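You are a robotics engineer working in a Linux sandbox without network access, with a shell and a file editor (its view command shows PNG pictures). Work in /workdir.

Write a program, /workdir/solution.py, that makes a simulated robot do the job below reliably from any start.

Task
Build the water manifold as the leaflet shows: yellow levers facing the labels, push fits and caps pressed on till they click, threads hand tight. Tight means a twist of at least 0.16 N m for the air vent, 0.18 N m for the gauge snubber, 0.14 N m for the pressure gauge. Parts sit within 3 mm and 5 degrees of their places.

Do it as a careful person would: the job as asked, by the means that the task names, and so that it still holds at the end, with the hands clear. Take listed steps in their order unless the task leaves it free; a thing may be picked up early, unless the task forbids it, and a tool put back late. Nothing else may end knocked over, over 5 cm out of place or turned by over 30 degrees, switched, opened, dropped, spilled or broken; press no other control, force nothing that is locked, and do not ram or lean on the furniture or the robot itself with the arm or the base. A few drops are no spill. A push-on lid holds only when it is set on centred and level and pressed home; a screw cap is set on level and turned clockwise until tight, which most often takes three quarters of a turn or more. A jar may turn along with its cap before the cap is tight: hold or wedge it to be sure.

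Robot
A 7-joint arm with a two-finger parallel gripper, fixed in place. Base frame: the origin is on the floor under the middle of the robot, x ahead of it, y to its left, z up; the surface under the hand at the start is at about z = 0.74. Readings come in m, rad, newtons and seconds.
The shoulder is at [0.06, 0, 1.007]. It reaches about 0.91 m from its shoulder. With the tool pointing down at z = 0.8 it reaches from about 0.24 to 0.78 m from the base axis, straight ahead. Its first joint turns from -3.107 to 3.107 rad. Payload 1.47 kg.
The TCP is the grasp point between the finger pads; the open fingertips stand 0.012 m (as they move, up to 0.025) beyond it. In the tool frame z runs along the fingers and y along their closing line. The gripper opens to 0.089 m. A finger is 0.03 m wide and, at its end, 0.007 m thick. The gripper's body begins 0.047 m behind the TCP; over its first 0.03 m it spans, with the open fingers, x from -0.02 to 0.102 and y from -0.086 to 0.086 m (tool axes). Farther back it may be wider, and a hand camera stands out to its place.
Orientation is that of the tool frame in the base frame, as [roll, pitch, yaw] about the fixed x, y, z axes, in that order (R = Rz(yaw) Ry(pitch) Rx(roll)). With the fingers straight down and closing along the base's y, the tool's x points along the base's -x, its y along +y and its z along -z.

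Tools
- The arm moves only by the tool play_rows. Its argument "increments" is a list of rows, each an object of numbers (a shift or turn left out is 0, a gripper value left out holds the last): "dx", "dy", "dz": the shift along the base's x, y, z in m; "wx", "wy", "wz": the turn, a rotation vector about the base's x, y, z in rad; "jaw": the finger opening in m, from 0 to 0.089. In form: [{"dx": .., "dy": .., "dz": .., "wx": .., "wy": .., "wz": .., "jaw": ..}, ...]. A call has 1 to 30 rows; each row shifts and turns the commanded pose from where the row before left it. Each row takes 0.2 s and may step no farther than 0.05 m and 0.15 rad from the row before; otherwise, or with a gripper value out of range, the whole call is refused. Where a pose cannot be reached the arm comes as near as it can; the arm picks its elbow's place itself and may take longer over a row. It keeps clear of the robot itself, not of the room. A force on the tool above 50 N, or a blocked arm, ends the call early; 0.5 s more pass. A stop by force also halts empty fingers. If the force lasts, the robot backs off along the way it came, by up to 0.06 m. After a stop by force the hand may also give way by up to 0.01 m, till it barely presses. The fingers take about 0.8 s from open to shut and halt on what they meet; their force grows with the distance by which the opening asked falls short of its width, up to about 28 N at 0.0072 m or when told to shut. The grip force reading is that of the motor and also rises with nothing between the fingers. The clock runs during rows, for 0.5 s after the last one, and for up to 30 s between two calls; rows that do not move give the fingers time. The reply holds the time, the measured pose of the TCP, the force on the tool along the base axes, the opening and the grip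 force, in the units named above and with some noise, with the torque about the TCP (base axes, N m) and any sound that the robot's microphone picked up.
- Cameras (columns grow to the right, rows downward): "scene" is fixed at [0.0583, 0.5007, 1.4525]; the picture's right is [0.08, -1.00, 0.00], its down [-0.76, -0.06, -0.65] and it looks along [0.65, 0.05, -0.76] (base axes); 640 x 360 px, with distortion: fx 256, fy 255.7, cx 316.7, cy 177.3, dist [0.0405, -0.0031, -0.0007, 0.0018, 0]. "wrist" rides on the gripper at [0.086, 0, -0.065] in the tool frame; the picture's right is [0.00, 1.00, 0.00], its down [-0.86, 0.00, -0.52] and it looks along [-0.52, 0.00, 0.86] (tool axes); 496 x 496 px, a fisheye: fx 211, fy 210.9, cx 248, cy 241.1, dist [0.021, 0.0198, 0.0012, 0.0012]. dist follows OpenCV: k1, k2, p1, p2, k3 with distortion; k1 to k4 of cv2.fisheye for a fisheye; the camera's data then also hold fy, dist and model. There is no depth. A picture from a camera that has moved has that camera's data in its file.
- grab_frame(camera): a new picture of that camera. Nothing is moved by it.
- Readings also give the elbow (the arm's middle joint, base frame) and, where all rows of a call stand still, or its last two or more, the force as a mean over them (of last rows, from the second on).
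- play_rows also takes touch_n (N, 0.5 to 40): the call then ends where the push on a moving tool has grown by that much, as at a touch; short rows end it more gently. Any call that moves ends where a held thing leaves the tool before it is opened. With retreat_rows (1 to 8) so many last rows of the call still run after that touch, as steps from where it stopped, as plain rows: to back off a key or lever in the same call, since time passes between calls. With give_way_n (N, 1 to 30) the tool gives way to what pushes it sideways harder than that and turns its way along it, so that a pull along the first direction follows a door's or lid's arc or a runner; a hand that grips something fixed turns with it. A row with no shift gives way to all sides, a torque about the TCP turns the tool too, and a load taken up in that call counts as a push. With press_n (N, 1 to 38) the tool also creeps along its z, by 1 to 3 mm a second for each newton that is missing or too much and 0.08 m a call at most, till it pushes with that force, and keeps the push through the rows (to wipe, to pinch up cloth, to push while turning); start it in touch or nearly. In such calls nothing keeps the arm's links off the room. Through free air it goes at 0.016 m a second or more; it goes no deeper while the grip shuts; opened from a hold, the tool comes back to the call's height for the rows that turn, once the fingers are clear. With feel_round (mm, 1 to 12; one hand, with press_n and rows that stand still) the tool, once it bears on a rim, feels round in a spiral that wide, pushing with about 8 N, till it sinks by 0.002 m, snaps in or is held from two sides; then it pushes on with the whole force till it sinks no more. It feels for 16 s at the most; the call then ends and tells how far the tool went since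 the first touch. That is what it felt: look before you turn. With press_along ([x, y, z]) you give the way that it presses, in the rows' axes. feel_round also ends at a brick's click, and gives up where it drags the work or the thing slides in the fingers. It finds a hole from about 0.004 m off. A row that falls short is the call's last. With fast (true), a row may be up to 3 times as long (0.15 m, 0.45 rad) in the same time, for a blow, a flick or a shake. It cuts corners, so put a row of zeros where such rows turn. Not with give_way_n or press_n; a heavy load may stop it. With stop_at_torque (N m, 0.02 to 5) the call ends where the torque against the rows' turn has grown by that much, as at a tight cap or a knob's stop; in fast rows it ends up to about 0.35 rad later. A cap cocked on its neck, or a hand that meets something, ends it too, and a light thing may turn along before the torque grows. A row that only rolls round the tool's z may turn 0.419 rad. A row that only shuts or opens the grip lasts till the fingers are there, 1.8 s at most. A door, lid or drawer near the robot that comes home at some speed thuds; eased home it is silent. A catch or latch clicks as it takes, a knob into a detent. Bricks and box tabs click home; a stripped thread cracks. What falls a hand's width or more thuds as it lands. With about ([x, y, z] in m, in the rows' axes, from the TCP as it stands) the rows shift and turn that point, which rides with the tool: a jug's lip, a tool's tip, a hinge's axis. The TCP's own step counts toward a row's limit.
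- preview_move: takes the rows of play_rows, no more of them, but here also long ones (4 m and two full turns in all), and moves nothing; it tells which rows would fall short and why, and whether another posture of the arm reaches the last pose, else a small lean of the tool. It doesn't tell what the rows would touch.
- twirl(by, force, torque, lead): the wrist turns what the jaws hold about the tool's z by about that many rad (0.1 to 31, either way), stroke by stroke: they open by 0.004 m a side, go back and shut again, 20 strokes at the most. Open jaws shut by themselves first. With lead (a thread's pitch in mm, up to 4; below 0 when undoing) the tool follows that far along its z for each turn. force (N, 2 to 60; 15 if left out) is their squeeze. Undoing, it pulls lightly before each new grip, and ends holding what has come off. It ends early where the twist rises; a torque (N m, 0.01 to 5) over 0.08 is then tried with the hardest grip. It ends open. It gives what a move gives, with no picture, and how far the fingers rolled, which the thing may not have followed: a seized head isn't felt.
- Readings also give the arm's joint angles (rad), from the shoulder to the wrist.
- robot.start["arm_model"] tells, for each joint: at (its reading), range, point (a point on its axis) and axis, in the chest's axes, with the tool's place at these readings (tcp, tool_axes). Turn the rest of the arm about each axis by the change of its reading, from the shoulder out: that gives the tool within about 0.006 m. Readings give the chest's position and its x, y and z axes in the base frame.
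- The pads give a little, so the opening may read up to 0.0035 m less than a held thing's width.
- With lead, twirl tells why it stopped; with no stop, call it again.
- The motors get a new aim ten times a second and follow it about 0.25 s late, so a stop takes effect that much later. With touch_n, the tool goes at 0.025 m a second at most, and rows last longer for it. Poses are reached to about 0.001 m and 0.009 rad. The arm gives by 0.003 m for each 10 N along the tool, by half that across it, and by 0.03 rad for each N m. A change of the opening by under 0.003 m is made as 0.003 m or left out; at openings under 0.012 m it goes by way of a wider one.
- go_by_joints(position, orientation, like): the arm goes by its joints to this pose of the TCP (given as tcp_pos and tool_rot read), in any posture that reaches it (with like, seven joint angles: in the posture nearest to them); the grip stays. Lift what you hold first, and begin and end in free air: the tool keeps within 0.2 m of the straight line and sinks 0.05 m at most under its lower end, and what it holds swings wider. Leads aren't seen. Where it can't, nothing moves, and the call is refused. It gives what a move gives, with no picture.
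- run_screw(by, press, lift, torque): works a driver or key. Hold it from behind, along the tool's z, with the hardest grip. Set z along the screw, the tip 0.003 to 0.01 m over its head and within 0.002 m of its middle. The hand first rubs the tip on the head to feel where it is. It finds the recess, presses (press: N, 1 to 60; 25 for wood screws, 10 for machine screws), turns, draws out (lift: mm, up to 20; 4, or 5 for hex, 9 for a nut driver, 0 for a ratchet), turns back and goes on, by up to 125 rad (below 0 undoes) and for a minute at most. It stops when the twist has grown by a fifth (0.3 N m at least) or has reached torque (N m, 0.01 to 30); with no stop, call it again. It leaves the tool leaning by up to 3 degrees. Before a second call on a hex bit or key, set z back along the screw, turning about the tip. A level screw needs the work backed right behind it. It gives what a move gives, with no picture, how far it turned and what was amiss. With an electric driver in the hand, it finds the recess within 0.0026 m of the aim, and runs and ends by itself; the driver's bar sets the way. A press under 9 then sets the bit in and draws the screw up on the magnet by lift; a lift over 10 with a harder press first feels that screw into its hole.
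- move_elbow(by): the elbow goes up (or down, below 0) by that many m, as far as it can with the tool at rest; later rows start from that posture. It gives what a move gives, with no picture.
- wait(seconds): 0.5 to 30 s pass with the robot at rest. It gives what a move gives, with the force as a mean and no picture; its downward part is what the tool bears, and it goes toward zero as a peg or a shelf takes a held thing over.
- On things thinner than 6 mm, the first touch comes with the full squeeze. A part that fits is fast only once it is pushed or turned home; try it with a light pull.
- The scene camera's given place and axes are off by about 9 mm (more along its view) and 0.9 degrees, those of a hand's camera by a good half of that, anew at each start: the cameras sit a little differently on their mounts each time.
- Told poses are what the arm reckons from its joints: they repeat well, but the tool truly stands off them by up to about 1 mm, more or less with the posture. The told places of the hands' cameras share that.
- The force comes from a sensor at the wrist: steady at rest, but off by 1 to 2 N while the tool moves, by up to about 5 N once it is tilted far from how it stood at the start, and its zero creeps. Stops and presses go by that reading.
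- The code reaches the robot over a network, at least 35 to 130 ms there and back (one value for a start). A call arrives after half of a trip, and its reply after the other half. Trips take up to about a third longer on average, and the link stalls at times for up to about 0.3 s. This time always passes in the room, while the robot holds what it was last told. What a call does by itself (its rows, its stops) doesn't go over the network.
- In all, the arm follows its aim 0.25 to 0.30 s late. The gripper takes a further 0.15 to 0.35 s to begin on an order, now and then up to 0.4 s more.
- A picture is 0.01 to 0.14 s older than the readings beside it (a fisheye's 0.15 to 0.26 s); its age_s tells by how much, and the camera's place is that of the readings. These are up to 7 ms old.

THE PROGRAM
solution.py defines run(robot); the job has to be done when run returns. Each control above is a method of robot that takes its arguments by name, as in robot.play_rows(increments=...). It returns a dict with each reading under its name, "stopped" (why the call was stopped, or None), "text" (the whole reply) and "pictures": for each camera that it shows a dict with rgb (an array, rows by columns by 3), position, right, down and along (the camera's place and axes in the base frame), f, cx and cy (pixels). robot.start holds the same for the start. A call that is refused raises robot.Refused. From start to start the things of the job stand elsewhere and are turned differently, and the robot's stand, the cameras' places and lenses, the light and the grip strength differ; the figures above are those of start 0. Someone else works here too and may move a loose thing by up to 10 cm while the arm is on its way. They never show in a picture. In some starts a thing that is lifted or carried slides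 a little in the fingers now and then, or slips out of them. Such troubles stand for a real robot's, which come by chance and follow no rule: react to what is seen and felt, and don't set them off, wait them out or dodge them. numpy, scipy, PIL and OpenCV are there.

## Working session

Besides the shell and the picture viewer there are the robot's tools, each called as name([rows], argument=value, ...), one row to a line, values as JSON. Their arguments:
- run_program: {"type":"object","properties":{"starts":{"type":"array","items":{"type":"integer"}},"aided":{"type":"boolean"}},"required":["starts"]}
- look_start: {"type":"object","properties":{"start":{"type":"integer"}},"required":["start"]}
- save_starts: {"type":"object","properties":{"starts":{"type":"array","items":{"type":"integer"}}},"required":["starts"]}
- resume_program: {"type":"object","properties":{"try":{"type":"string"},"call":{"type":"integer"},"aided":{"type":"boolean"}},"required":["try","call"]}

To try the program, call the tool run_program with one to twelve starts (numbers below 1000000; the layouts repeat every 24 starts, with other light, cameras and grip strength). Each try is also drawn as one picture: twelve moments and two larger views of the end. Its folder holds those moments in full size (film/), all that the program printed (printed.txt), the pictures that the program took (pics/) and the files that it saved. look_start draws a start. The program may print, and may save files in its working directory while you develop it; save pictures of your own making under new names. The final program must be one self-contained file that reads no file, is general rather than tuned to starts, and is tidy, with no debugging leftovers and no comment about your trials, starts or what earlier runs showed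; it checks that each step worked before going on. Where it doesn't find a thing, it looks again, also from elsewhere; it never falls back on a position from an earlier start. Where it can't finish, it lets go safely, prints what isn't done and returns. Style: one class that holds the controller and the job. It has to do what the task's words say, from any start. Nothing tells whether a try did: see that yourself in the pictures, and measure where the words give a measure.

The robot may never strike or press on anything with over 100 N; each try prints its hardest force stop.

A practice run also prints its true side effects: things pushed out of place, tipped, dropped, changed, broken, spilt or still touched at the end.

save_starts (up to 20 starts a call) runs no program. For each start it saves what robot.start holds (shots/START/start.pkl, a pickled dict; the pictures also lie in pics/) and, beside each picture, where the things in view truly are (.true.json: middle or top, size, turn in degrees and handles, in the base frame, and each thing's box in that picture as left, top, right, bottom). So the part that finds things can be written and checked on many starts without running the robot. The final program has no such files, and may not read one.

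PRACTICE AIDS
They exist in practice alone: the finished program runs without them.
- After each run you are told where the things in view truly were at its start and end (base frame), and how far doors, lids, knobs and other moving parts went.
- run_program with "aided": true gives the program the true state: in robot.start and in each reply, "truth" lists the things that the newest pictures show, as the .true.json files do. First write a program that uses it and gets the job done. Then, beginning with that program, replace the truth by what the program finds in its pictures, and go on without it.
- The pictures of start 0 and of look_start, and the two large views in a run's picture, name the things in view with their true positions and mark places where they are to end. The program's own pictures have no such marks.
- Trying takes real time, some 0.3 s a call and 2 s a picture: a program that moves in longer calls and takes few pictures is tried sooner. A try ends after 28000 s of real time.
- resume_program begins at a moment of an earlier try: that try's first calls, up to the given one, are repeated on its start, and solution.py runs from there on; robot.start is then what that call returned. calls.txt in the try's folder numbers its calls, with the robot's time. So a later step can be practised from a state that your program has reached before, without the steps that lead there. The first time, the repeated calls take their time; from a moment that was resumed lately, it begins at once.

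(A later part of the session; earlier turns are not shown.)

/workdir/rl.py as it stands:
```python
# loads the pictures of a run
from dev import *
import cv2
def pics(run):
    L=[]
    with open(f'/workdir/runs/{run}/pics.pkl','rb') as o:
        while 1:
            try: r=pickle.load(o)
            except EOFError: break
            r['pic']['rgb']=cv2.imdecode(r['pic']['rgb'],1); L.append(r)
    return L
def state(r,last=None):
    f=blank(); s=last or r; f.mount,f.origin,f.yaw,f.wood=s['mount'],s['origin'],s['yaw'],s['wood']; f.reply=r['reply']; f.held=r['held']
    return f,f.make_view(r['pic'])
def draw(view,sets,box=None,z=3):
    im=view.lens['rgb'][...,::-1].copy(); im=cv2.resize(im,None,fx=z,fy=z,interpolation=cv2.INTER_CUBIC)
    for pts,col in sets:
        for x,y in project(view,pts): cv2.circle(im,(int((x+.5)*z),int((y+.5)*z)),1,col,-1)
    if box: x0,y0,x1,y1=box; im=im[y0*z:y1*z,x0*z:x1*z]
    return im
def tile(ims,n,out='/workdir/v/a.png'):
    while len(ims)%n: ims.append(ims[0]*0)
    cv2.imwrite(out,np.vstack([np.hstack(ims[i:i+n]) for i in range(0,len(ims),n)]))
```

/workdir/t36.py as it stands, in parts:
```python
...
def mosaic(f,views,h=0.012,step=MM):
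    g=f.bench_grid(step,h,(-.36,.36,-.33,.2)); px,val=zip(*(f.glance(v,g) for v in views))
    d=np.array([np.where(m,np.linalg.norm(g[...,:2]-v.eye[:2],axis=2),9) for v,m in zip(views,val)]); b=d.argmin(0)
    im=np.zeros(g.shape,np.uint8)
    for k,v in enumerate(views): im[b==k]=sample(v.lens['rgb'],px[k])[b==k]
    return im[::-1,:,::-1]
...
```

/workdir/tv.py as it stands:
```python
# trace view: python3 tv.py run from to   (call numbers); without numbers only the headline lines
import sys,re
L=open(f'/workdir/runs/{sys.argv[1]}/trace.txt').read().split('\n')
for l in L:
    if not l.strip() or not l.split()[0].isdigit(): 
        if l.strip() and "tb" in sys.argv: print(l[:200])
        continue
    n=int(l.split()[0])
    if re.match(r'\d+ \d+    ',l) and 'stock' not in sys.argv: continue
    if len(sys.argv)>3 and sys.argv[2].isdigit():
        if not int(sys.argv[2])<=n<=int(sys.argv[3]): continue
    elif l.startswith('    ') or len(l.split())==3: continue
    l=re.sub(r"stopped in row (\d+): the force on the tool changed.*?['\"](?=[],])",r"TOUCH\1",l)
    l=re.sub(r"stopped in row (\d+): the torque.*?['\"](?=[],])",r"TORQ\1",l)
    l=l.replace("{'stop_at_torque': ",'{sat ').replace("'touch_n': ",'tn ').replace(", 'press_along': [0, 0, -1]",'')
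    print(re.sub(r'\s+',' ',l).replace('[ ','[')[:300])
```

run_program(starts=[96,97,98,99,100,101], aided=true)

```text
start 96: the program ran to its end; ended at 1325 s after 806 calls; force stops 0; side effects: none; picture: runs/024_start96/film.png
truly, at the start (base frame, m): label bar middle [0.657, 0.283, 0.747], turned -45.0 degrees; push-fit valve middle [0.297, 0.456, 0.77], turned -46.0 degrees; red riser middle [0.374, 0.474, 0.799], turned -42.0 degrees; test cap middle [0.459, 0.269, 0.75], turned 43.0 degrees; push-fit valve middle [0.327, 0.422, 0.77], turned -53.0 degrees; red riser middle [0.445, 0.41, 0.799], turned -42.0 degrees; test cap middle [0.488, 0.21, 0.75], turned 125.0 degrees; push-fit valve middle [0.377, 0.354, 0.77], turned 97.0 degrees; blue riser middle [0.338, 0.507, 0.799], turned -42.0 degrees; test cap middle [0.545, 0.122, 0.75], turned -48.0 degrees; push-fit valve middle [0.254, 0.413, 0.77], turned 166.0 degrees; blue riser middle [0.48, 0.378, 0.799], turned -42.0 degrees; test cap middle [0.518, 0.256, 0.75], turned 143.0 degrees; push-fit valve middle [0.379, 0.569, 0.77], turned -97.0 degrees; blue riser middle [0.409, 0.442, 0.799], turned -42.0 degrees; test cap middle [0.598, 0.249, 0.75], turned -119.0 degrees
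truly, at the end (base frame, m): label bar middle [0.623, 0.445, 0.865], turned -44.0 degrees; push-fit valve middle [0.654, 0.407, 0.828], turned -44.0 degrees; red riser middle [0.551, 0.517, 0.889], turned -116.0 degrees; test cap middle [0.551, 0.517, 0.935], turned 51.0 degrees; push-fit valve middle [0.619, 0.442, 0.828], turned -45.0 degrees; red riser middle [0.586, 0.481, 0.889], turned 41.0 degrees; test cap middle [0.586, 0.481, 0.935], turned 162.0 degrees; push-fit valve middle [0.548, 0.513, 0.828], turned -46.0 degrees; blue riser middle [0.657, 0.41, 0.889], turned -41.0 degrees; test cap middle [0.693, 0.376, 0.935], turned -10.0 degrees; push-fit valve middle [0.689, 0.372, 0.828], turned -45.0 degrees; blue riser middle [0.693, 0.375, 0.889], turned -27.0 degrees; test cap middle [0.622, 0.446, 0.935], turned -179.0 degrees; push-fit valve middle [0.583, 0.478, 0.828], turned -46.0 degrees; blue riser middle [0.622, 0.446, 0.889], turned -34.0 degrees; test cap middle [0.657, 0.41, 0.935], turned -127.0 degrees
Trouble with the test cap: the fingers didn't get the test cap.
The manifold is built.
real 953 s

start 97: the program ran to its end; ended at 1154 s after 573 calls; force stops 0; side effects: none; picture: runs/024_start97/film.png
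truly, at the start (base frame, m): label bar middle [0.535, 0.194, 0.747], turned -45.0 degrees; push-fit valve middle [0.13, 0.375, 0.77], turned -73.0 degrees; red riser middle [0.218, 0.423, 0.799], turned -44.0 degrees; test cap middle [0.458, 0.161, 0.75], turned 89.0 degrees; push-fit valve middle [0.395, 0.347, 0.77], turned -168.0 degrees; red riser middle [0.287, 0.357, 0.799], turned -44.0 degrees; test cap middle [0.379, 0.115, 0.75], turned -103.0 degrees; push-fit valve middle [0.39, 0.254, 0.77], turned 171.0 degrees; blue riser middle [0.183, 0.457, 0.799], turned -44.0 degrees; test cap middle [0.694, 0.244, 0.75], turned -175.0 degrees; push-fit valve middle [0.294, 0.26, 0.77], turned 3.0 degrees; blue riser middle [0.322, 0.323, 0.799], turned -44.0 degrees; test cap middle [0.357, 0.169, 0.75], turned -135.0 degrees; push-fit valve middle [0.291, 0.536, 0.77], turned 53.0 degrees; blue riser middle [0.252, 0.39, 0.799], turned -44.0 degrees; test cap middle [0.498, 0.126, 0.75], turned 84.0 degrees
truly, at the end (base frame, m): label bar middle [0.535, 0.194, 0.747], turned -45.0 degrees; push-fit valve middle [0.13, 0.375, 0.77], turned -73.0 degrees; red riser middle [0.218, 0.423, 0.799], turned -44.0 degrees; test cap middle [0.458, 0.161, 0.75], turned 89.0 degrees; push-fit valve middle [0.395, 0.347, 0.77], turned -168.0 degrees; red riser middle [0.287, 0.357, 0.799], turned -44.0 degrees; test cap middle [0.379, 0.115, 0.75], turned -103.0 degrees; push-fit valve middle [0.39, 0.254, 0.77], turned 171.0 degrees; blue riser middle [0.183, 0.457, 0.799], turned -44.0 degrees; test cap middle [0.694, 0.244, 0.75], turned -175.0 degrees; push-fit valve middle [0.294, 0.26, 0.77], turned 3.0 degrees; blue riser middle [0.322, 0.323, 0.799],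 turned -44.0 degrees; test cap middle [0.357, 0.169, 0.75], turned -135.0 degrees; push-fit valve middle [0.291, 0.536, 0.77], turned 53.0 degrees; blue riser middle [0.252, 0.39, 0.799], turned -44.0 degrees; test cap middle [0.498, 0.126, 0.75], turned 84.0 degrees
Trouble with the air vent: the air vent isn't where it was.
Trouble with the air vent: there is no air vent within grasp.
Trouble with the air vent: there is no air vent within grasp.
Trouble with the air vent: there is no air vent within grasp.
Trouble with the air vent: there is no air vent within grasp.
Stopped: the air vent couldn't be fitted. Not done: air vent, vent cap, valve, valve, valve, valve, valve, red riser, red riser, blue riser, blue riser, blue riser, label bar, test cap, test cap, test cap, test cap, test cap.
real 934 s

start 98: the program ran to its end; ended at 1647 s after 875 calls; force stops 0; side effects: none; picture: runs/024_start98/film.png
truly, at the start (base frame, m): label bar middle [0.515, 0.515, 0.747], turned 0.0 degrees; push-fit valve middle [0.348, 0.389, 0.77], turned -171.0 degrees; red riser middle [0.186, 0.474, 0.799], turned 1.0 degrees; test cap middle [0.432, 0.332, 0.75], turned 180.0 degrees; push-fit valve middle [0.181, 0.763, 0.77], turned -122.0 degrees; red riser middle [0.282, 0.476, 0.799], turned 1.0 degrees; test cap middle [0.207, 0.541, 0.75], turned 101.0 degrees; push-fit valve middle [0.262, 0.385, 0.77], turned -166.0 degrees; blue riser middle [0.138, 0.472, 0.799], turned 1.0 degrees; test cap middle [0.468, 0.398, 0.75], turned 98.0 degrees; push-fit valve middle [0.079, 0.4, 0.77], turned -49.0 degrees; blue riser middle [0.33, 0.477, 0.799], turned 1.0 degrees; test cap middle [0.646, 0.378, 0.75], turned -42.0 degrees; push-fit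 valve middle [0.34, 0.54, 0.77], turned 39.0 degrees; blue riser middle [0.234, 0.475, 0.799], turned 1.0 degrees; test cap middle [0.512, 0.337, 0.75], turned 65.0 degrees
truly, at the end (base frame, m): label bar middle [0.515, 0.515, 0.747], turned 0.0 degrees; push-fit valve middle [0.325, 0.6, 0.828], turned 0.0 degrees; red riser middle [0.186, 0.473, 0.799], turned 1.0 degrees; test cap middle [0.432, 0.332, 0.75], turned 180.0 degrees; push-fit valve middle [0.425, 0.6, 0.828], turned 0.0 degrees; red riser middle [0.282, 0.476, 0.799], turned 1.0 degrees; test cap middle [0.207, 0.541, 0.75], turned 101.0 degrees; push-fit valve middle [0.375, 0.6, 0.828], turned 0.0 degrees; blue riser middle [0.138, 0.472, 0.799], turned 1.0 degrees; test cap middle [0.468, 0.398, 0.75], turned 98.0 degrees; push-fit valve middle [0.275, 0.6, 0.828], turned -1.0 degrees; blue riser middle [0.33, 0.477, 0.799], turned 1.0 degrees; test cap middle [0.646, 0.378, 0.75], turned -42.0 degrees; push-fit valve middle [0.299, 0.519, 0.752], turned -87.0 degrees; blue riser middle [0.234, 0.475, 0.799], turned 1.0 degrees; test cap middle [0.512, 0.337, 0.75], turned 65.0 degrees
Trouble with the valve: the valve isn't between the fingers.
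Trouble with the valve: there is no valve within grasp.
Trouble with the valve: there is no valve within grasp.
Trouble with the valve: there is no valve within grasp.
Trouble with the valve: there is no valve within grasp.
Trouble with the valve: there is no valve within grasp.
Stopped: the valve couldn't be fitted. Not done: valve, red riser, red riser, blue riser, blue riser, blue riser, label bar, test cap, test cap, test cap, test cap, test cap.
real 1228 s

start 99: the program ran to its end; ended at 949 s after 462 calls; force stops 0; side effects: none; picture: runs/024_start99/film.png
truly, at the start (base frame, m): label bar middle [0.524, 0.229, 0.747], turned -41.0 degrees; push-fit valve middle [0.371, 0.401, 0.77], turned -6.0 degrees; red riser middle [0.249, 0.403, 0.799], turned -42.0 degrees; test cap middle [0.197, 0.369, 0.75], turned 133.0 degrees; push-fit valve middle [0.295, 0.543, 0.77], turned -146.0 degrees; red riser middle [0.32, 0.339, 0.799], turned -42.0 degrees; test cap middle [0.196, 0.297, 0.75], turned -22.0 degrees; push-fit valve middle [0.325, 0.205, 0.77], turned 11.0 degrees; blue riser middle [0.213, 0.435, 0.799], turned -42.0 degrees; test cap middle [0.363, 0.089, 0.75], turned -71.0 degrees; push-fit valve middle [0.367, 0.153, 0.77], turned 54.0 degrees; blue riser middle [0.356, 0.307, 0.799], turned -42.0 degrees; test cap middle [0.41, 0.059, 0.75], turned 131.0 degrees; push-fit valve middle [0.383, 0.234, 0.77], turned -17.0 degrees; blue riser middle [0.284, 0.371, 0.799], turned -42.0 degrees; test cap middle [0.498, 0.142, 0.75], turned 62.0 degrees
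truly, at the end (base frame, m): label bar middle [0.524, 0.229, 0.747], turned -41.0 degrees; push-fit valve middle [0.371, 0.401, 0.77], turned -6.0 degrees; red riser middle [0.249, 0.403, 0.799], turned -42.0 degrees; test cap middle [0.197, 0.369, 0.75], turned 133.0 degrees; push-fit valve middle [0.295, 0.543, 0.77], turned -146.0 degrees; red riser middle [0.32, 0.339, 0.799], turned -42.0 degrees; test cap middle [0.196, 0.297, 0.75], turned -22.0 degrees; push-fit valve middle [0.325, 0.205, 0.77], turned 11.0 degrees; blue riser middle [0.213, 0.435, 0.799], turned -42.0 degrees; test cap middle [0.363, 0.089, 0.75], turned -71.0 degrees; push-fit valve middle [0.367, 0.153, 0.77], turned 54.0 degrees; blue riser middle [0.356, 0.307, 0.799], turned -42.0 degrees; test cap middle [0.41, 0.059, 0.75], turned 131.0 degrees; push-fit valve middle [0.383, 0.234, 0.77], turned -17.0 degrees; blue riser middle [0.284, 0.371, 0.799], turned -42.0 degrees; test cap middle [0.498, 0.142, 0.75], turned 62.0 degrees
Trouble with the gauge snubber: the gauge snubber isn't between the fingers.
Trouble with the gauge snubber: there is no gauge snubber within grasp.
Trouble with the gauge snubber: there is no gauge snubber within grasp.
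Trouble with the gauge snubber: there is no gauge snubber within grasp.
Trouble with the gauge snubber: there is no gauge snubber within grasp.
Stopped: the gauge snubber couldn't be fitted. Not done: gauge snubber, pressure gauge, air vent, vent cap, valve, valve, valve, valve, valve, red riser, red riser, blue riser, blue riser, blue riser, label bar, test cap, test cap, test cap, test cap, test cap.
real 825 s

start 100: the program ran to its end; ended at 1737 s after 1209 calls; force stops 0; side effects: none; picture: runs/024_start100/film.png
truly, at the start (base frame, m): label bar middle [0.554, 0.369, 0.747], turned 131.0 degrees; push-fit valve middle [0.205, 0.546, 0.77], turned 165.0 degrees; red riser middle [0.273, 0.589, 0.799], turned -45.0 degrees; test cap middle [0.337, 0.396, 0.75], turned 67.0 degrees; push-fit valve middle [0.454, 0.719, 0.77], turned -151.0 degrees; red riser middle [0.341, 0.521, 0.799], turned -45.0 degrees; test cap middle [0.449, 0.479, 0.75], turned -47.0 degrees; push-fit valve middle [0.176, 0.493, 0.77], turned 38.0 degrees; blue riser middle [0.239, 0.623, 0.799], turned -45.0 degrees; test cap middle [0.409, 0.541, 0.75], turned 121.0 degrees; push-fit valve middle [0.287, 0.448, 0.77], turned 58.0 degrees; blue riser middle [0.375, 0.487, 0.799], turned -45.0 degrees; test cap middle [0.495, 0.347, 0.75], turned -27.0 degrees; push-fit valve middle [0.32, 0.686, 0.77], turned -65.0 degrees; blue riser middle [0.307, 0.555, 0.799], turned -45.0 degrees; test cap middle [0.494, 0.28, 0.75], turned -40.0 degrees
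truly, at the end (base frame, m): label bar middle [0.554, 0.369, 0.747], turned 131.0 degrees; push-fit valve middle [0.205, 0.546, 0.77], turned 165.0 degrees; red riser middle [0.273, 0.589, 0.799], turned -45.0 degrees; test cap middle [0.337, 0.396, 0.75], turned 67.0 degrees; push-fit valve middle [0.387, 0.337, 0.77], turned -46.0 degrees; red riser middle [0.341, 0.521, 0.799], turned -45.0 degrees; test cap middle [0.449, 0.479, 0.75], turned -47.0 degrees; push-fit valve middle [0.176, 0.493, 0.77], turned 38.0 degrees; blue riser middle [0.239, 0.623, 0.799], turned -45.0 degrees; test cap middle [0.409, 0.54, 0.75], turned 123.0 degrees; push-fit valve middle [0.287, 0.448, 0.77], turned 58.0 degrees; blue riser middle [0.375, 0.487, 0.799], turned -45.0 degrees; test cap middle [0.495, 0.347, 0.75], turned -27.0 degrees; push-fit valve middle [0.32, 0.686, 0.77], turned -65.0 degrees; blue riser middle [0.307, 0.555, 0.799], turned -45.0 degrees; test cap middle [0.494, 0.28, 0.75], turned -40.0 degrees
Trouble with the vent cap: the vent cap isn't between the fingers.
Trouble with the vent cap: the vent cap doesn't go on.
Trouble with the vent cap: the vent cap doesn't go on.
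Trouble with the vent cap: the arm was stopped: stopped in row 1: the arm was blocked (hand on something outside); the commanded pose is now the measured one.
Trouble with the vent cap: the arm was stopped: stopped in row 1: the arm was blocked (hand on something outside); the commanded pose is now the measured one.
Stopped: the vent cap couldn't be fitted. Not done: vent cap, valve, valve, valve, valve, valve, red riser, red riser, blue riser, blue riser, blue riser, label bar, test cap, test cap, test cap, test cap, test cap.
real 1235 s

start 101: the program ran to its end; ended at 1340 s after 778 calls; force stops 0; side effects: none; picture: runs/024_start101/film.png
truly, at the start (base frame, m): label bar middle [0.546, 0.276, 0.747], turned -43.0 degrees; push-fit valve middle [0.407, 0.278, 0.77], turned -5.0 degrees; red riser middle [0.247, 0.477, 0.799], turned -44.0 degrees; test cap middle [0.341, 0.466, 0.75], turned -40.0 degrees; push-fit valve middle [0.31, 0.507, 0.77], turned -140.0 degrees; red riser middle [0.316, 0.411, 0.799], turned -44.0 degrees; test cap middle [0.23, 0.333, 0.75], turned -139.0 degrees; push-fit valve middle [0.436, 0.656, 0.77], turned -172.0 degrees; blue riser middle [0.212, 0.51, 0.799], turned -44.0 degrees; test cap middle [0.4, 0.144, 0.75], turned 164.0 degrees; push-fit valve middle [0.197, 0.374, 0.77], turned 20.0 degrees; blue riser middle [0.351, 0.378, 0.799], turned -44.0 degrees; test cap middle [0.352, 0.24, 0.75], turned 162.0 degrees; push-fit valve middle [0.436, 0.572, 0.77], turned -47.0 degrees; blue riser middle [0.282, 0.444, 0.799], turned -44.0 degrees; test cap middle [0.561, 0.147, 0.75], turned 165.0 degrees
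truly, at the end (base frame, m): label bar middle [0.481, 0.446, 0.865], turned -45.0 degrees; push-fit valve middle [0.442, 0.478, 0.828], turned -45.0 degrees; red riser middle [0.41, 0.517, 0.889], turned -111.0 degrees; test cap middle [0.553, 0.376, 0.935], turned -55.0 degrees; push-fit valve middle [0.513, 0.407, 0.828], turned -45.0 degrees; red riser middle [0.445, 0.481, 0.889], turned -104.0 degrees; test cap middle [0.481, 0.446, 0.935], turned -139.0 degrees; push-fit valve middle [0.548, 0.372, 0.828], turned -45.0 degrees; blue riser middle [0.517, 0.411, 0.889], turned -59.0 degrees; test cap middle [0.41, 0.517, 0.935], turned -166.0 degrees; push-fit valve middle [0.407, 0.513, 0.828], turned -45.0 degrees; blue riser middle [0.481, 0.446, 0.889], turned -37.0 degrees; test cap middle [0.445, 0.481, 0.935], turned -175.0 degrees; push-fit valve middle [0.477, 0.442, 0.828], turned -45.0 degrees; blue riser middle [0.553, 0.376, 0.889], turned -44.0 degrees; test cap middle [0.517, 0.411, 0.935], turned -158.0 degrees
The manifold is built.
real 969 s
```

View /workdir/runs/024_start96/film.png

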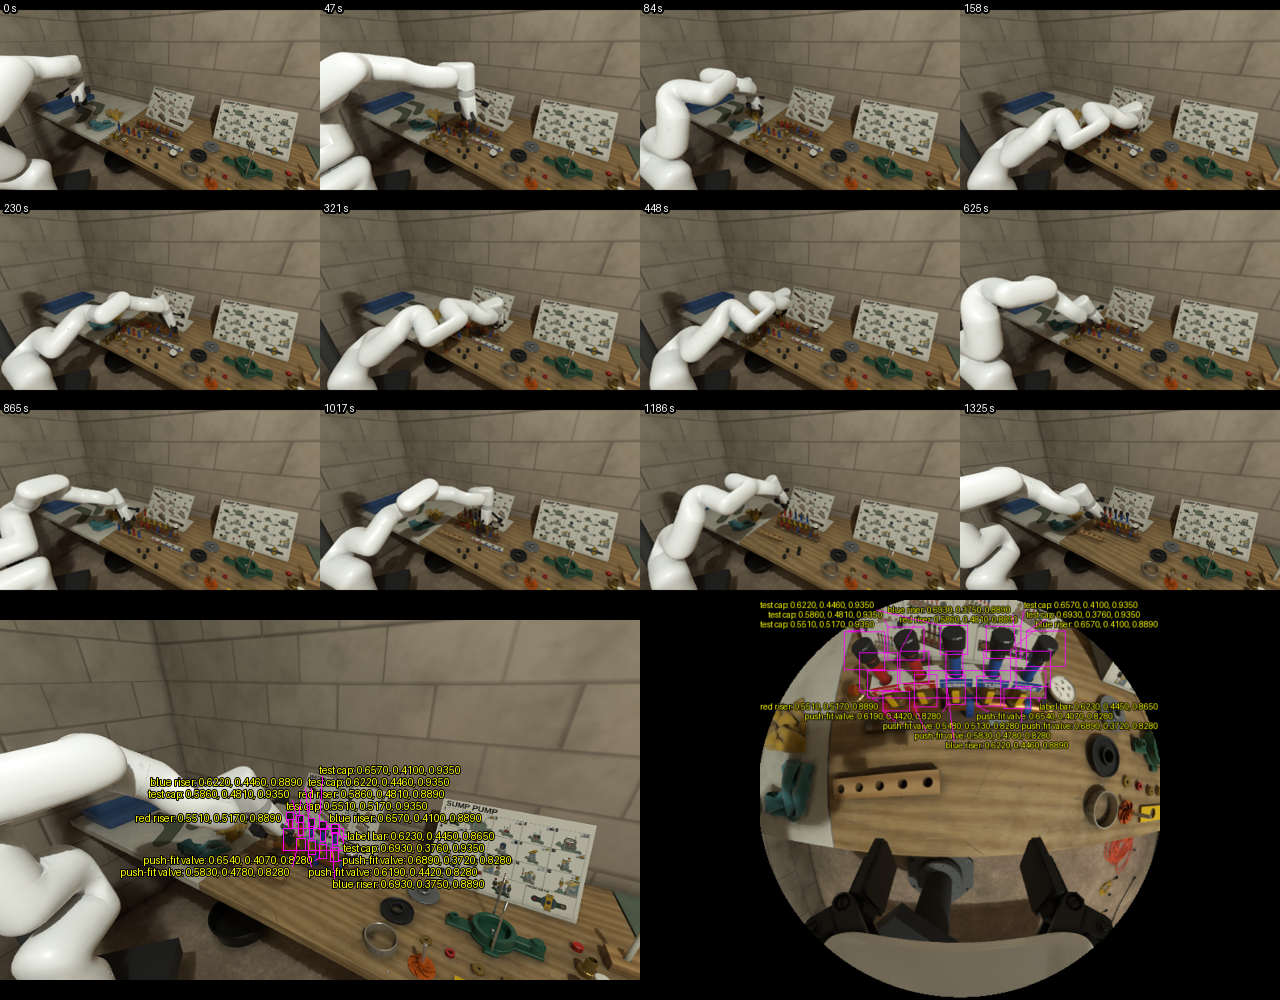

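```bash
cd /workdir; python3 tv.py 024_start96 | tail -42 | cut -c1-170; echo; python3 tv.py 024_start101 | tail -24 | cut -c1-170
```

```text
583 1011 INSPECT ('valve [97.2 0. 58.5] yaw 0.0 tilt 0.0', 'rise 0.5', '0.02') clicked True [(0, -1), (1, -1), (2, 0), (3, 1), (4, 0)]
583 1011 MOVE fit label bar [137.2 -90.1 0. ] yaw 0.0 tilt 0.0 > [-3. -0. 118.] lean 0 h 3 ahead 0 flat 1 head -90 cost 12.1
586 1018 LOCATE label bar 0.34 [-0.2 -0.4 0. ]
597 1036 TRUE label bar off [0.4 0.2 -0.4] yaw -0.2 tilt 8
597 1036 HOLD label bar str None foot fw -0.1 up 0.4 tilt 0.1 yaw 0.0
604 1044 ENTERED calls 10 [0.2 -0.4 -22.6]
611 1056 INSPECT ('label bar [-2.2 -0. 117.6] yaw 0.0 tilt 0.0', 'rise -0.4', '0.28') clicked False 
611 1056 MOVE fit test cap [170.7 -283.6 0. ] yaw 44.9 tilt 0.0 > [-103. -0. 184.5] lean 25 h 4 ahead 0 flat 0 head -30 cost 0.0
615 1062 LOCATE test cap 0.13 [-0. 0.1 0. ]
619 1069 TROUBLE in pick the fingers didn't get the test cap
626 1081 INSPECT ('test cap [-106.3 -0. 173.6] yaw 0.0 tilt 0.0', 'rise -10.9', '0.01') clicked False 
673 1155 STOCK 5 origin [625.2 444.9 740. ] yaw 315.09 mount [2.2 -5.7 5. 2.9 -2.3 -7.4]
673 1155 MOVE fit test cap [6.5 -239.8 0. ] yaw 44.9 tilt 0.0 > [-103. -0. 184.5] lean 25 h 4 ahead 0 flat 0 head -8 cost 0.1
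676 1162 LOCATE test cap 0.32 [0.5 -0.3 0. ]
686 1176 TRUE test cap off [-1.4 -0.3 0.8] yaw 43.5 tilt 0
686 1176 HOLD test cap str None foot fw 0.1 up 0.1 tilt -0.0 yaw -0.1
698 1187 ENTERED calls 15 [0.6 0.7 -14.1]
707 1197 INSPECT ('test cap [-103.2 0. 185.7] yaw 0.0 tilt 0.0', 'rise 1.2', '0.26') clicked True 
707 1197 MOVE fit test cap [69. -261.3 0. ] yaw 44.9 tilt 0.0 > [-53. -0. 184.5] lean 25 h 4 ahead 0 flat 0 head -23 cost 0.4
710 1202 LOCATE test cap 0.23 [0.3 0.1 0. ]
718 1215 TRUE test cap off [-1. -0. 0.6] yaw 124.5 tilt 0
718 1215 HOLD test cap str None foot fw -0.1 up 0.1 tilt -0.0 yaw -0.1
723 1220 ENTERED calls 8 [0.3 0.3 -14.5]
732 1230 INSPECT ('test cap [-53.2 -0. 184.2] yaw 0.0 tilt 0.0', 'rise -0.3', '0.24') clicked True 
732 1230 MOVE fit test cap [57.1 -207.6 0. ] yaw 44.9 tilt 0.0 > [-3. -0. 184.5] lean 25 h 4 ahead 0 flat 0 head -23 cost 0.5
735 1234 LOCATE test cap 0.22 [0.3 -0.1 0. ]
744 1248 TRUE test cap off [-1.1 0.1 0.6] yaw 143.3 tilt 1
744 1248 HOLD test cap str None foot fw 0.0 up 0.5 tilt 0.0 yaw 0.0
747 1251 ENTERED calls 6 [-0. 0. -14.3]
755 1260 INSPECT ('test cap [-3. 0. 184.3] yaw 0.0 tilt 0.0', 'rise -0.2', '0.28') clicked True 
755 1260 MOVE fit test cap [119.4 -155.9 0. ] yaw 44.9 tilt 0.0 > [47. 0. 184.5] lean 25 h 4 ahead 0 flat 0 head 22 cost 0.9
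758 1264 LOCATE test cap 0.28 [-0.1 -0.4 0. ]
769 1278 TRUE test cap off [-2. 0.1 0.3] yaw -119.7 tilt 0
769 1278 HOLD test cap str None foot fw -0.3 up -0.1 tilt -0.1 yaw 0.0
772 1282 ENTERED calls 6 [-0.4 -0.3 -14.2]
780 1291 INSPECT ('test cap [47. -0. 183.9] yaw 0.0 tilt 0.0', 'rise -0.6', '0.30') clicked True 
780 1291 MOVE fit test cap [132.9 -192.1 0. ] yaw 44.9 tilt 0.0 > [97. 0. 184.5] lean 25 h 4 ahead 0 flat 0 head -23 cost 0.6
783 1295 LOCATE test cap 0.28 [-0.1 0.1 0. ]
791 1308 TRUE test cap off [-1.2 -0. 1.4] yaw -47.7 tilt 0
791 1308 HOLD test cap str None foot fw -0.1 up 0.7 tilt 0.0 yaw 0.0
794 1312 ENTERED calls 6 [-0.6 0.3 -14.4]
803 1321 INSPECT ('test cap [96.7 -0. 184.7] yaw 0.0 tilt 0.0', 'rise 0.2', '0.27') clicked True 

665 1190 MOVE fit test cap [51.1 -236. 0. ] yaw 44.9 tilt 0.0 > [-53. 0. 184.5] lean 25 h 4 ahead 0 flat 0 head -8 cost 0.2
668 1196 LOCATE test cap 0.34 [0.1 -0.2 0. ]
675 1208 TRUE test cap off [0.2 0.2 0.4] yaw 162.4 tilt 0
675 1208 HOLD test cap str None foot fw 0.1 up 0.1 tilt 0.0 yaw 0.0
682 1216 ENTERED calls 10 [0.1 -0.7 -14.1]
690 1225 INSPECT ('test cap [-53.4 0. 185.2] yaw 0.0 tilt 0.0', 'rise 0.7', '0.25') clicked True 
690 1225 MOVE fit test cap [-101.2 -256.7 0. ] yaw 44.9 tilt 0.0 > [-3. -0. 184.5] lean 25 h 4 ahead 0 flat 0 head 15 cost 0.3
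693 1230 LOCATE test cap 0.30 [-0.5 -0.6 0. ]
700 1243 TRUE test cap off [-0.2 1.1 0.7] yaw -139.0 tilt 0
700 1243 HOLD test cap str None foot fw -0.1 up 0.0 tilt 0.0 yaw 0.0
703 1248 ENTERED calls 6 [0.5 -0.2 -14.2]
711 1257 INSPECT ('test cap [-3.1 -0. 185.5] yaw 0.0 tilt 0.0', 'rise 1.0', '0.32') clicked True 
711 1257 MOVE fit test cap [265.6 -154.5 0. ] yaw 44.9 tilt 0.0 > [47. 0. 184.5] lean 25 h 4 ahead 0 flat 0 head -23 cost 0.4
714 1262 LOCATE test cap 0.29 [-0.2 -0.1 0. ]
721 1274 TRUE test cap off [0.5 0.5 0.7] yaw 164.3 tilt 0
721 1274 HOLD test cap str None foot fw -0.0 up 0.0 tilt 0.0 yaw 0.0
732 1285 ENTERED calls 14 [0.6 -0.8 -14.3]
741 1294 INSPECT ('test cap [46.7 0. 186.3] yaw 0.0 tilt 0.0', 'rise 1.8', '0.22') clicked True 
741 1294 MOVE fit test cap [-115.5 -84.3 0. ] yaw 44.9 tilt 0.0 > [97. -0. 184.5] lean 25 h 4 ahead 0 flat 0 head 30 cost 4.0
744 1300 LOCATE test cap 0.29 [-0.5 -0.2 0. ]
755 1315 TRUE test cap off [0.5 0. 1.1] yaw -40.0 tilt 0
755 1315 HOLD test cap str None foot fw 0.0 up 0.0 tilt 0.0 yaw 0.0
766 1326 ENTERED calls 14 [1.1 -1. -14.6]
775 1336 INSPECT ('test cap [97.4 0. 187.6] yaw 0.0 tilt 0.0', 'rise 3.1', '0.28') clicked True 
```

```bash
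cd /workdir; for s in 97 98 99 100; do echo == $s; python3 tv.py 024_start$s | grep -n -m1 TROUBLE | cut -c1-100; python3 tv.py 024_start$s | grep -B3 -A7 -m1 TROUBLE | cut -c1-160; done; python3 tv.py 024_start97 stock | grep -E "air vent" | cut -c1-120 | head -8;  python3 tv.py 024_start100 stock | grep -E "vent cap|TROUBLE" | cut -c1-150 | head -30
```

```text
== 97
17:170 406 TROUBLE in pick the air vent isn't where it was
158 389 MOVE fit air vent [-104.5 63.3 0. ] yaw 45.0 tilt 0.0 > [-165. -0. 59.] lean 25 h 25 ahead 0 flat 0 head 0 cost 0.1
161 395 LOCATE air vent 0.00 [0.7 -9.3 0. ]
170 406 LOCATE air vent 0.00 [0.1 -9.8 0. ]
170 406 TROUBLE in pick the air vent isn't where it was
177 416 INSPECT ('air vent [-161.7 -0. 42.8] yaw 0.0 tilt 0.0', 'rise -16.2', '0.01') clicked False 
269 567 STOCK 17 origin [483.6 372.6 740. ] yaw 315.00 mount [-0. -1.2 -2.8 -3.2 1.3 0.6]
269 567 TROUBLE in next_move there is no air vent within grasp
276 605 INSPECT ('air vent [-162.1 -0. 46.8] yaw 0.0 tilt 0.0', 'rise -12.2', '0.01') clicked False 
368 751 STOCK 17 origin [483.6 372.6 740. ] yaw 315.00 mount [-0. -1.2 -2.8 -3.2 1.3 0.6]
368 751 TROUBLE in next_move there is no air vent within grasp
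375 789 INSPECT ('air vent [-161.1 -0. 43.7] yaw 0.0 tilt 0.0', 'rise -15.3', '0.01') clicked False 
== 98
49:336 722 TROUBLE in enter the valve isn't between the fingers
328 705 INSPECT ('valve [-2.4 0. 57.5] yaw -0.6 tilt 0.0', 'rise -0.5', '0.18') clicked True [(0, -1), (1, 0), (2, 0)]
328 705 MOVE fit valve [-40.8 -61.1 0. ] yaw 39.7 tilt 0.0 > [47. 0. 58.] lean 12 h 43 ahead 0 flat 0 head 32 cost 7.4
331 713 LOCATE valve 0.20 [-0.5 -0.1 0. ]
336 722 TROUBLE in enter the valve isn't between the fingers
343 733 INSPECT ('valve [43.3 0. 60.5] yaw -14.3 tilt 0.0', 'rise 2.5', '0.01') clicked True [(0, -1), (1, 0), (2, 0)]
433 872 STOCK 12 origin [378.6 604.7 740. ] yaw -0.05 mount [-1.6 1.6 3.7 2.5 -4.9 2.9]
433 872 MOVE aside valve [-192.9 155.7 0. ] yaw -121.0 tilt 0.0 > [-88. -224. 0.] lean 38 h 34 ahead 0 flat 1 head -31 cost 18.9
436 895 LOCATE valve 0.22 [0.1 -0.7 0. ]
443 908 TRUE push-fit valve off [0.1 1. 1.2] yaw 0.0 tilt 0
443 908 HOLD valve str None foot fw -0.3 up 0.4 tilt -0.1 yaw 0.0
448 915 MOVE fit valve [-88. -224.2 0. ] yaw 0.0 tilt 0.0 > [47. 0. 58.] lean 25 h 34 ahead 0 flat 0 head 0 cost 3.4
== 99
4:59 132 TROUBLE in enter the gauge snubber isn't between the fingers
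50 86 STOCK 20 origin [482.3 372. 740. ] yaw 315.00 mount [1.6 -2.8 1.1 5.2 1.5 -10.9]
50 86 MOVE fit gauge snubber [228.2 -232.5 0. ] yaw 45.0 tilt 0.0 > [165. -0. 58.] lean 25 h 4 ahead 0 flat 0 head -38 cost 1.0
53 122 LOCATE gauge snubber 0.13 [-0.2 -0. 0. ]
59 132 TROUBLE in enter the gauge snubber isn't between the fingers
66 143 INSPECT ('gauge snubber [167.7 -0. 50.2] yaw 0.0 tilt 0.0', 'rise -7.8', '0.01') clicked False 
158 303 STOCK 19 origin [482.3 372. 740. ] yaw 315.00 mount [1.6 -2.8 1.1 5.2 1.5 -10.9]
158 303 TROUBLE in next_move there is no gauge snubber within grasp
165 346 INSPECT ('gauge snubber [168.1 -0. 47.5] yaw 0.0 tilt 0.0', 'rise -10.5', '0.00') clicked False 
257 506 STOCK 19 origin [482.3 372. 740. ] yaw 315.00 mount [1.6 -2.8 1.1 5.2 1.5 -10.9]
257 506 TROUBLE in next_move there is no gauge snubber within grasp
264 548 INSPECT ('gauge snubber [163.6 -0. 52.2] yaw 0.0 tilt 0.0', 'rise -5.8', '0.00') clicked False 
== 100
26:206 554 TROUBLE in enter the vent cap isn't between the fingers
197 537 INSPECT ('air vent [-164.6 -0. 58.7] yaw 0.0 tilt 0.0', 'rise -0.3', '0.16') clicked False 
197 537 MOVE fit vent cap [-11.8 -52. 0. ] yaw 45.0 tilt 0.0 > [-165. 0. 113.] lean 12 h 3 ahead 8 flat 0 head 0 cost 10.6
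201 544 LOCATE vent cap 0.26 [0.2 -0.3 0. ]
206 554 TROUBLE in enter the vent cap isn't between the fingers
213 566 INSPECT ('vent cap [-165.7 0. 111.2] yaw 0.0 tilt 0.0', 'rise -1.8', '0.01') clicked False 
258 636 STOCK 17 origin [518.3 548.3 740. ] yaw 315.00 mount [7. -1.4 -9.8 -3.6 -1.9 2.3]
258 636 MOVE fit vent cap [-89.5 -72.8 0. ] yaw 45.0 tilt 0.0 > [-165. 0. 113.] lean 12 h 3 ahead 8 flat 0 head -120 cost 14.6
261 656 LOCATE vent cap 0.13 [-1.7 0.8 0. ]
269 672 HOLD vent cap str None foot fw 0.0 up -0.1 tilt 0.0 yaw 0.0
509 892 TROUBLE in enter the vent cap doesn't go on
514 902 HOLD vent cap str None foot fw 0.0 up 0.2 tilt 0.0 yaw 0.0
50 86 air vent [-104.5 63.3 0. ] yaw 45.0 tilt 0.0 0.18
158 389 MOVE fit air vent [-104.5 63.3 0. ] yaw 45.0 tilt 0.0 > [-165. -0. 59.] lean 25 h 25 ahead 0 flat 0 head 0 cost 
161 395 LOCATE air vent 0.00 [0.7 -9.3 0. ]
170 406 LOCATE air vent 0.00 [0.1 -9.8 0. ]
170 406 TROUBLE in pick the air vent isn't where it was
177 416 INSPECT ('air vent [-161.7 -0. 42.8] yaw 0.0 tilt 0.0', 'rise -16.2', '0.01') clicked False 
269 567 TROUBLE in next_move there is no air vent within grasp
276 605 INSPECT ('air vent [-162.1 -0. 46.8] yaw 0.0 tilt 0.0', 'rise -12.2', '0.01') clicked False 
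50 86 vent cap [-11.8 -52. 0. ] yaw 45.0 tilt 0.0 0.31
197 537 MOVE fit vent cap [-11.8 -52. 0. ] yaw 45.0 tilt 0.0 > [-165. 0. 113.] lean 12 h 3 ahead 8 flat 0 head 0 cost 10.6
201 544 LOCATE vent cap 0.26 [0.2 -0.3 0. ]
206 554 TROUBLE in enter the vent cap isn't between the fingers
213 566 INSPECT ('vent cap [-165.7 0. 111.2] yaw 0.0 tilt 0.0', 'rise -1.8', '0.01') clicked False 
258 636 vent cap [-89.5 -72.8 0. ] yaw 45.0 tilt 0.0 0.20
258 636 MOVE fit vent cap [-89.5 -72.8 0. ] yaw 45.0 tilt 0.0 > [-165. 0. 113.] lean 12 h 3 ahead 8 flat 0 head -120 cost 14.6
261 656 LOCATE vent cap 0.13 [-1.7 0.8 0. ]
269 672 HOLD vent cap str None foot fw 0.0 up -0.1 tilt 0.0 yaw 0.0
509 892 TROUBLE in enter the vent cap doesn't go on
514 902 HOLD vent cap str None foot fw 0.0 up 0.2 tilt 0.0 yaw 0.0
523 921 INSPECT ('vent cap [-164.6 0. 113.3] yaw 0.0 tilt 0.0', 'rise 0.3', '0.01') clicked False 
568 990 vent cap [21.6 -176. 0. ] yaw 45.0 tilt 0.0 0.21
568 990 MOVE fit vent cap [21.6 -176. 0. ] yaw 45.0 tilt 0.0 > [-165. 0. 113.] lean 25 h 3 ahead 0 flat 0 head 7 cost 1.9
571 1008 LOCATE vent cap 0.12 [-0.3 0. 0. ]
579 1022 HOLD vent cap str None foot fw -0.1 up 0.2 tilt 0.0 yaw 0.0
827 1249 TROUBLE in enter the vent cap doesn't go on
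832 1257 HOLD vent cap str None foot fw -0.2 up 0.2 tilt 0.0 yaw 0.0
844 1276 INSPECT ('vent cap [-166.2 0. 113. ] yaw 0.0 tilt 0.0', 'rise -0.0', '0.01') clicked False 
891 1350 vent cap [21.9 -176.4 0. ] yaw 45.0 tilt 0.0 0.19
891 1350 MOVE fit vent cap [21.9 -176.4 0. ] yaw 45.0 tilt 0.0 > [-165. 0. 113.] lean 25 h 3 ahead 0 flat 0 head 15 cost 1.9
894 1369 LOCATE vent cap 0.19 [0.5 0.2 0. ]
901 1381 HOLD vent cap str None foot fw 0.0 up 0.2 tilt 0.0 yaw 0.0
944 1421 TROUBLE in press the arm was stopped: stopped in row 1: the arm was blocked (hand on something outside); the commanded pose is now the measur
949 1429 HOLD vent cap str None foot fw -0.0 up 0.3 tilt 0.0 yaw 0.0
959 1446 INSPECT ('vent cap [-164.6 -0. 114.1] yaw 0.0 tilt 0.0', 'rise 1.1', '0.01') clicked False 
1004 1515 vent cap [25. -168.2 0. ] yaw 45.0 tilt 0.0 0.21
1004 1515 MOVE fit vent cap [25. -168.2 0. ] yaw 45.0 tilt 0.0 > [-165. 0. 113.] lean 25 h 3 ahead 0 flat 0 head 7 cost 1.9
1007 1534 LOCATE vent cap 0.22 [0.3 -0.5 0. ]
1014 1547 HOLD vent cap str None foot fw 0.1 up 0.1 tilt 0.0 yaw 0.0
```

```bash
cd /workdir; cat t36.py t38.py t39.py seeds.py; cat devdrop.py
```

```text
# orthographic mosaics of the last survey of drop runs
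from rl import *
def survey(run):
    L=pics(run)[-31:-1]; f,_=state(L[-1]); return f,[state(r,L[-1])[1] for r in L],L
def mosaic(f,views,h=0.012,step=MM):
    g=f.bench_grid(step,h,(-.36,.36,-.33,.2)); px,val=zip(*(f.glance(v,g) for v in views))
    d=np.array([np.where(m,np.linalg.norm(g[...,:2]-v.eye[:2],axis=2),9) for v,m in zip(views,val)]); b=d.argmin(0)
    im=np.zeros(g.shape,np.uint8)
    for k,v in enumerate(views): im[b==k]=sample(v.lens['rgb'],px[k])[b==k]
    return im[::-1,:,::-1]
if __name__=='__main__':
    ims=[]
    for k in (73,74,75,76,77,78):
        f,V,L=survey('023_start%d'%k); ims.append(cv2.convertScaleAbs(mosaic(f,V),alpha=1.4))
    tile(ims,2)
from t36 import *
import functools
def prep(run):
    A=pics(run); L=A[-31:-16]; f,_=state(L[-1]); V=[state(r,L[-1])[1] for r in L]
    V0=[state(r,L[-1])[1] for r in A[:16]]; f.fitted=[]; f.clutter=np.zeros((0,4)); f.map_bench(V0); wanted={n:k.count for n,k in KINDS.items()}
    f.loose=f.find_parts(V0,wanted); f.fixtures=np.vstack([f.manifold_posts(),f.rack_posts()]); f.map_clutter(); old=f.loose
    new=f.find_parts(V,wanted); T={}
    for r in A[-31:]:
        for t in r['truth']: T[tuple(np.round(np.array(t['centre'])*100))]=t
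    return f,old,new,list(T.values())
if __name__=='__main__':
    for k in sys.argv[1:]:
        f,old,new,T=prep('023_start'+k); f.reply=None; pickle.dump((vars(f),old,new,T),open('cal/d%s.pkl'%k,'wb'))
        print(k,[(p.name,((p.pos-f.origin)@turn(f.yaw)*1e3).round()[:2].tolist(),round(p.sureness,2)) for p in new if min(np.linalg.norm(p.pos-q.pos) for q in old if q.name==p.name)>.007])
from t36 import *
import functools
def setup(k):
    d,old,new,T=pickle.load(open('cal/d%s.pkl'%k,'rb')); f=blank(); vars(f).update(d)
    A=pics('023_start%s'%k); L=A[-31:-16]; V=[state(r,L[-1])[1] for r in L]; V2=[state(r,L[-1])[1] for r in A[-16:-1]]
    f.loose=[p for p in new if p.name=='label bar' or min(np.linalg.norm(p.pos-q.pos) for q in old if q.name==p.name)<.007]
    return f,V,V2,T
def desc(f,p): 
    m=(middle_of(p)-f.origin)@turn(f.yaw)*1e3; a=p.rot[:,2]@turn(f.yaw)
    return '%4d %4d %2d t%3d h%4d s%.2f'%(*np.round(m),np.arccos(np.clip(a[2],-1,1))/DEG,np.arctan2(a[1],a[0])/DEG,p.sureness)
if __name__=='__main__':
  for k in sys.argv[1:]:
    f,V,V2,T=setup(k); out={}
    @functools.cache
    def layers(measure,height,step): return measure(V,f.bench_grid(step,height))
    for name,kind in KINDS.items():
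        miss=kind.count-sum(p.name==name for p in f.loose)
        if not miss or name=='label bar': continue
        t0=time.time(); C=f.likely_poses(name,V,layers); t1=time.time()
        for i,p in enumerate(C): p.rank=i; f.settle_pose(p,f.nearest(V,p))
        C.sort(key=lambda p:-p.sureness); out[name]=C
        print(k,name,miss,'%.0f+%.0fs'%(t1-t0,time.time()-t1),' | '.join('#%d '%p.rank+desc(f,p) for p in C[:miss+1]),flush=True)
    pickle.dump(out,open('cal/c%s.pkl'%k,'wb'))
from t39 import *
# name, u, n, tilt, heading of the axis, lift
SEEDS={73:[('blue riser',-42,-141,90,113,0),('valve',-272,-202,90,90,0),('test cap',-94,-200,90,-60,0),('test cap',51,-129,90,0,0),('gauge snubber',-256,-92,90,0,0),('pressure gauge',-247,135,180,0,0)],
74:[('valve',-65,-240,90,-120,0),('valve',-95,-73,90,180,0),('pressure gauge',162,123,180,0,0),('vent cap',-102,-44,180,0,0),('test cap',65,-140,0,0,0),('test cap',-4,-132,0,0,0)],
75:[('valve',-88,-241,90,154,0),('valve',-55,-75,90,-60,0),('red riser',32,-61,90,122,13),('test cap',-357,-196,90,-116,0),('pressure gauge',236,8,90,-15,0),('air vent',-324,-114,90,-116,0),('vent cap',-311,-6,0,0,0),('test cap',2,-289,0,0,0)],
76:[('blue riser',-209,-81,90,-168,0),('red riser',-106,-94,67,-90,0),('valve',-222,-199,45,100,0),('gauge snubber',44,-167,90,-89,0),('vent cap',5,-47,90,30,0),('test cap',-10,-166,180,0,0),('test cap',3,-108,0,0,0)],
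77:[('red riser',-39,101,90,15,0),('valve',-150,66,90,138,0),('valve',-86,112,90,25,0),('test cap',-128,-101,90,0,0),('test cap',99,-61,90,90,0),('pressure gauge',86,-142,180,0,0)],
78:[('red riser',-158,-82,90,122,0),('valve',-246,-276,90,180,0),('valve',-258,-106,90,180,0),('valve',-195,-100,90,45,0),('test cap',16,-103,90,0,0),('gauge snubber',-20,-101,90,50,0),('air vent',-153,90,90,108,0)]}
def seed(f,s):
    name,u,n,t,h,l=s; return resting(name,f.on_bench([u*MM,n*MM,l*MM]),turn(f.yaw+h*DEG)@rotation([0,t*DEG,0]))
if __name__=='__main__':
    S={}; ims=[]
    for k in SEEDS:
        f,V,V2,T=setup(k)
        for s in SEEDS[k]:
            p=seed(f,s); vs=f.nearest(V,p); f.settle_pose(p,vs); lk=f.skin_likeness(p,vs)
            print(k,s[0][-8:],desc(f,p),'%.2f %.2f'%(p.sureness/lk,lk),end=' | ' if len(ims)%2==0 else '\n')
            x,y=project(vs[0],middle_of(p)).astype(int); im=draw(vs[0],[(part_outline(p,vs[0])[1][::2],(0,255,0))],None,2); im=cv2.getRectSubPix(im,(160,160),(2.*x,2.*y)); ims.append(cv2.convertScaleAbs(im,alpha=1.4))
            for v in vs:
                for b,(pts,tint) in enumerate(skin_seen(p,v.eye)):
                    if len(pts): px=project(v,pts[None]); S.setdefault((s[0],b,tint),[]).extend((sample(v.tones,px)-f.wood)[sample(v.mask,px)>.99])
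    print()
    for (n,b,t),v in sorted(S.items()):
        if v: print(n[-8:],b,t,np.median(v,0).round(2),np.std(v,0).round(2))
    tile(ims,8)


def run(robot):
    rb = _Rb(robot); f = rb.f = Fitter(rb); rng = np.random.default_rng(int(abs(robot.start['tcp_pos'][1]) * 1e4))
    f.take_stock([f.find_manifold()]); f.fixtures = np.vstack([f.manifold_posts(), f.rack_posts()]); f.map_clutter()
    for k in (4, 15, 9, 0, 3, 7, 18, 12, 2, 1, 16, 14):
        seat = SEATS[k]
        try:
            ways = [w for p in f.loose if p.name == seat.name and (w := f.plan_fit(p, seat, f.obstacles(p)))]
            if not ways: continue
            way = ways[rng.integers(len(ways))]; f.pick(way)
            poses = f.route(*f.tool_for(f.on_bench([seat.along, 0, seat.entry + .03]), way.rot), 0.0)
            m = 1 + rng.integers(len(poses)); f.play(poses[:m]); _L(f, 'DROP', m, len(poses), _P(f, f.in_hand())); f.let_go(); f.shift(0.05 * UP)
        except Trouble as e:
            _L(f, 'skip', e); f.held = None; f.play([WIDE]); f.shift(0.08 * UP)
    _L(f, 'SURVEY')
    for aside, turned in ((0.0, 0), (0.04, -35)):
        for x, y, z, heading, lean in SURVEY[::-1 if turned else 1]: f.look_from(x + aside, y + aside, z, heading + turned * np.sign(heading or 1), lean)
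    f.look_from(0, -0.16, 0.34, 0)
```

```bash
cd /workdir; cat > t41.py <<'E'
from t36 import *
ims=[]
for k,a,b in ((97,178,269),(98,344,433),(99,67,158),(100,214,258)):
    L=[r for r in pics('024_start%d'%k) if a<=r['n']<=b]; f,_=state(L[-1]); V=[state(r,L[-1])[1] for r in L]
    ims.append(cv2.convertScaleAbs(mosaic(f,V),alpha=1.4))
tile(ims,2)
E
python3 t41.py; for a in "98 334 337" "99 57 60" "100 204 207"; do set -- $a; python3 tv.py 024_start$1 $2 $3 | cut -c1-260; done
```

```text
 334 718.5 1 tcp [-39.2 -63.6 70.4] e [0.1 -0.1 -0.4] F [-0.6 -0.4 1.6] T 0.01 g 26.8 j3 0.5 
 335 719.7 3 foot [-41.6 -61.1 28.3] e [-0.2 0.2 -0.1] F [-0.3 -0.2 -0.3] T 0.0 g 26.8 j3 0.5 
 336 721.5 11 foot [-21.4 -46. 135.2] e [-67.5 -45.7 28.7] F [0.1 0.1 1.6] T 0.0 g 0.0 j3 0.5 ['heard: thud', 'stopped in row 5: the held thing left the tool; the commanded pose is now the measured one']
336 722 TROUBLE in enter the valve isn't between the fingers
336 722 recover
 337 722.3 1 tcp [-20.1 -48.7 205.6] e [-0.1 0.1 0. ] F [-0.1 0.1 1.1] T 0.01 g 0.0 j3 0.5 
 57 129.0 1 tcp [225.4 -236.3 33.6] e [0.2 0.1 0.3] F [0.3 0.7 1. ] T 0.0 g 28.8 j3 0.7 
 58 130.2 3 foot [226.9 -232.8 27.4] e [-0.9 0.7 -0.3] F [0.1 0.6 -0.8] T -0.03 g 28.8 j3 0.6 
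 59 132.3 15 foot [222.9 -172.2 71.5] e [-84.3 -160.3 -27. ] F [-0.4 0.2 0. ] T -0.01 g 0.0 j3 0.0 ['stopped in row 6: the held thing left the tool; the commanded pose is now the measured one']
59 132 TROUBLE in enter the gauge snubber isn't between the fingers
59 132 recover
 60 133.2 1 tcp [221.8 -176.6 105.1] e [0.1 -0.1 0. ] F [-0.2 0.3 -0.2] T -0.01 g 0.0 j3 0.0 
 204 550.8 1 tcp [-11.3 -62.6 30.4] e [0.4 -0.3 0.1] F [1.4 -0.2 3.3] T 0.02 g 16.7 j3 0.0 
 205 552.0 3 foot [-11.8 -52.1 27.8] e [0. 0. -0.1] F [1.4 -0.2 2.8] T 0.01 g 16.7 j3 0.0 
 206 554.4 10 foot [-121. -10.7 137.2] e [22.8 -38.3 -14.8] F [1.2 0. 2.6] T 0.0 g 0.0 j3 0.1 ['stopped in row 7: the held thing left the tool; the commanded pose is now the measured one']
206 554 TROUBLE in enter the vent cap isn't between the fingers
206 554 recover
 207 555.3 1 tcp [-119. -21.2 167.3] e [0. -0.1 -0.3] F [1.1 -0.1 2.6] T 0.01 g 0.0 j3 0.1 
```

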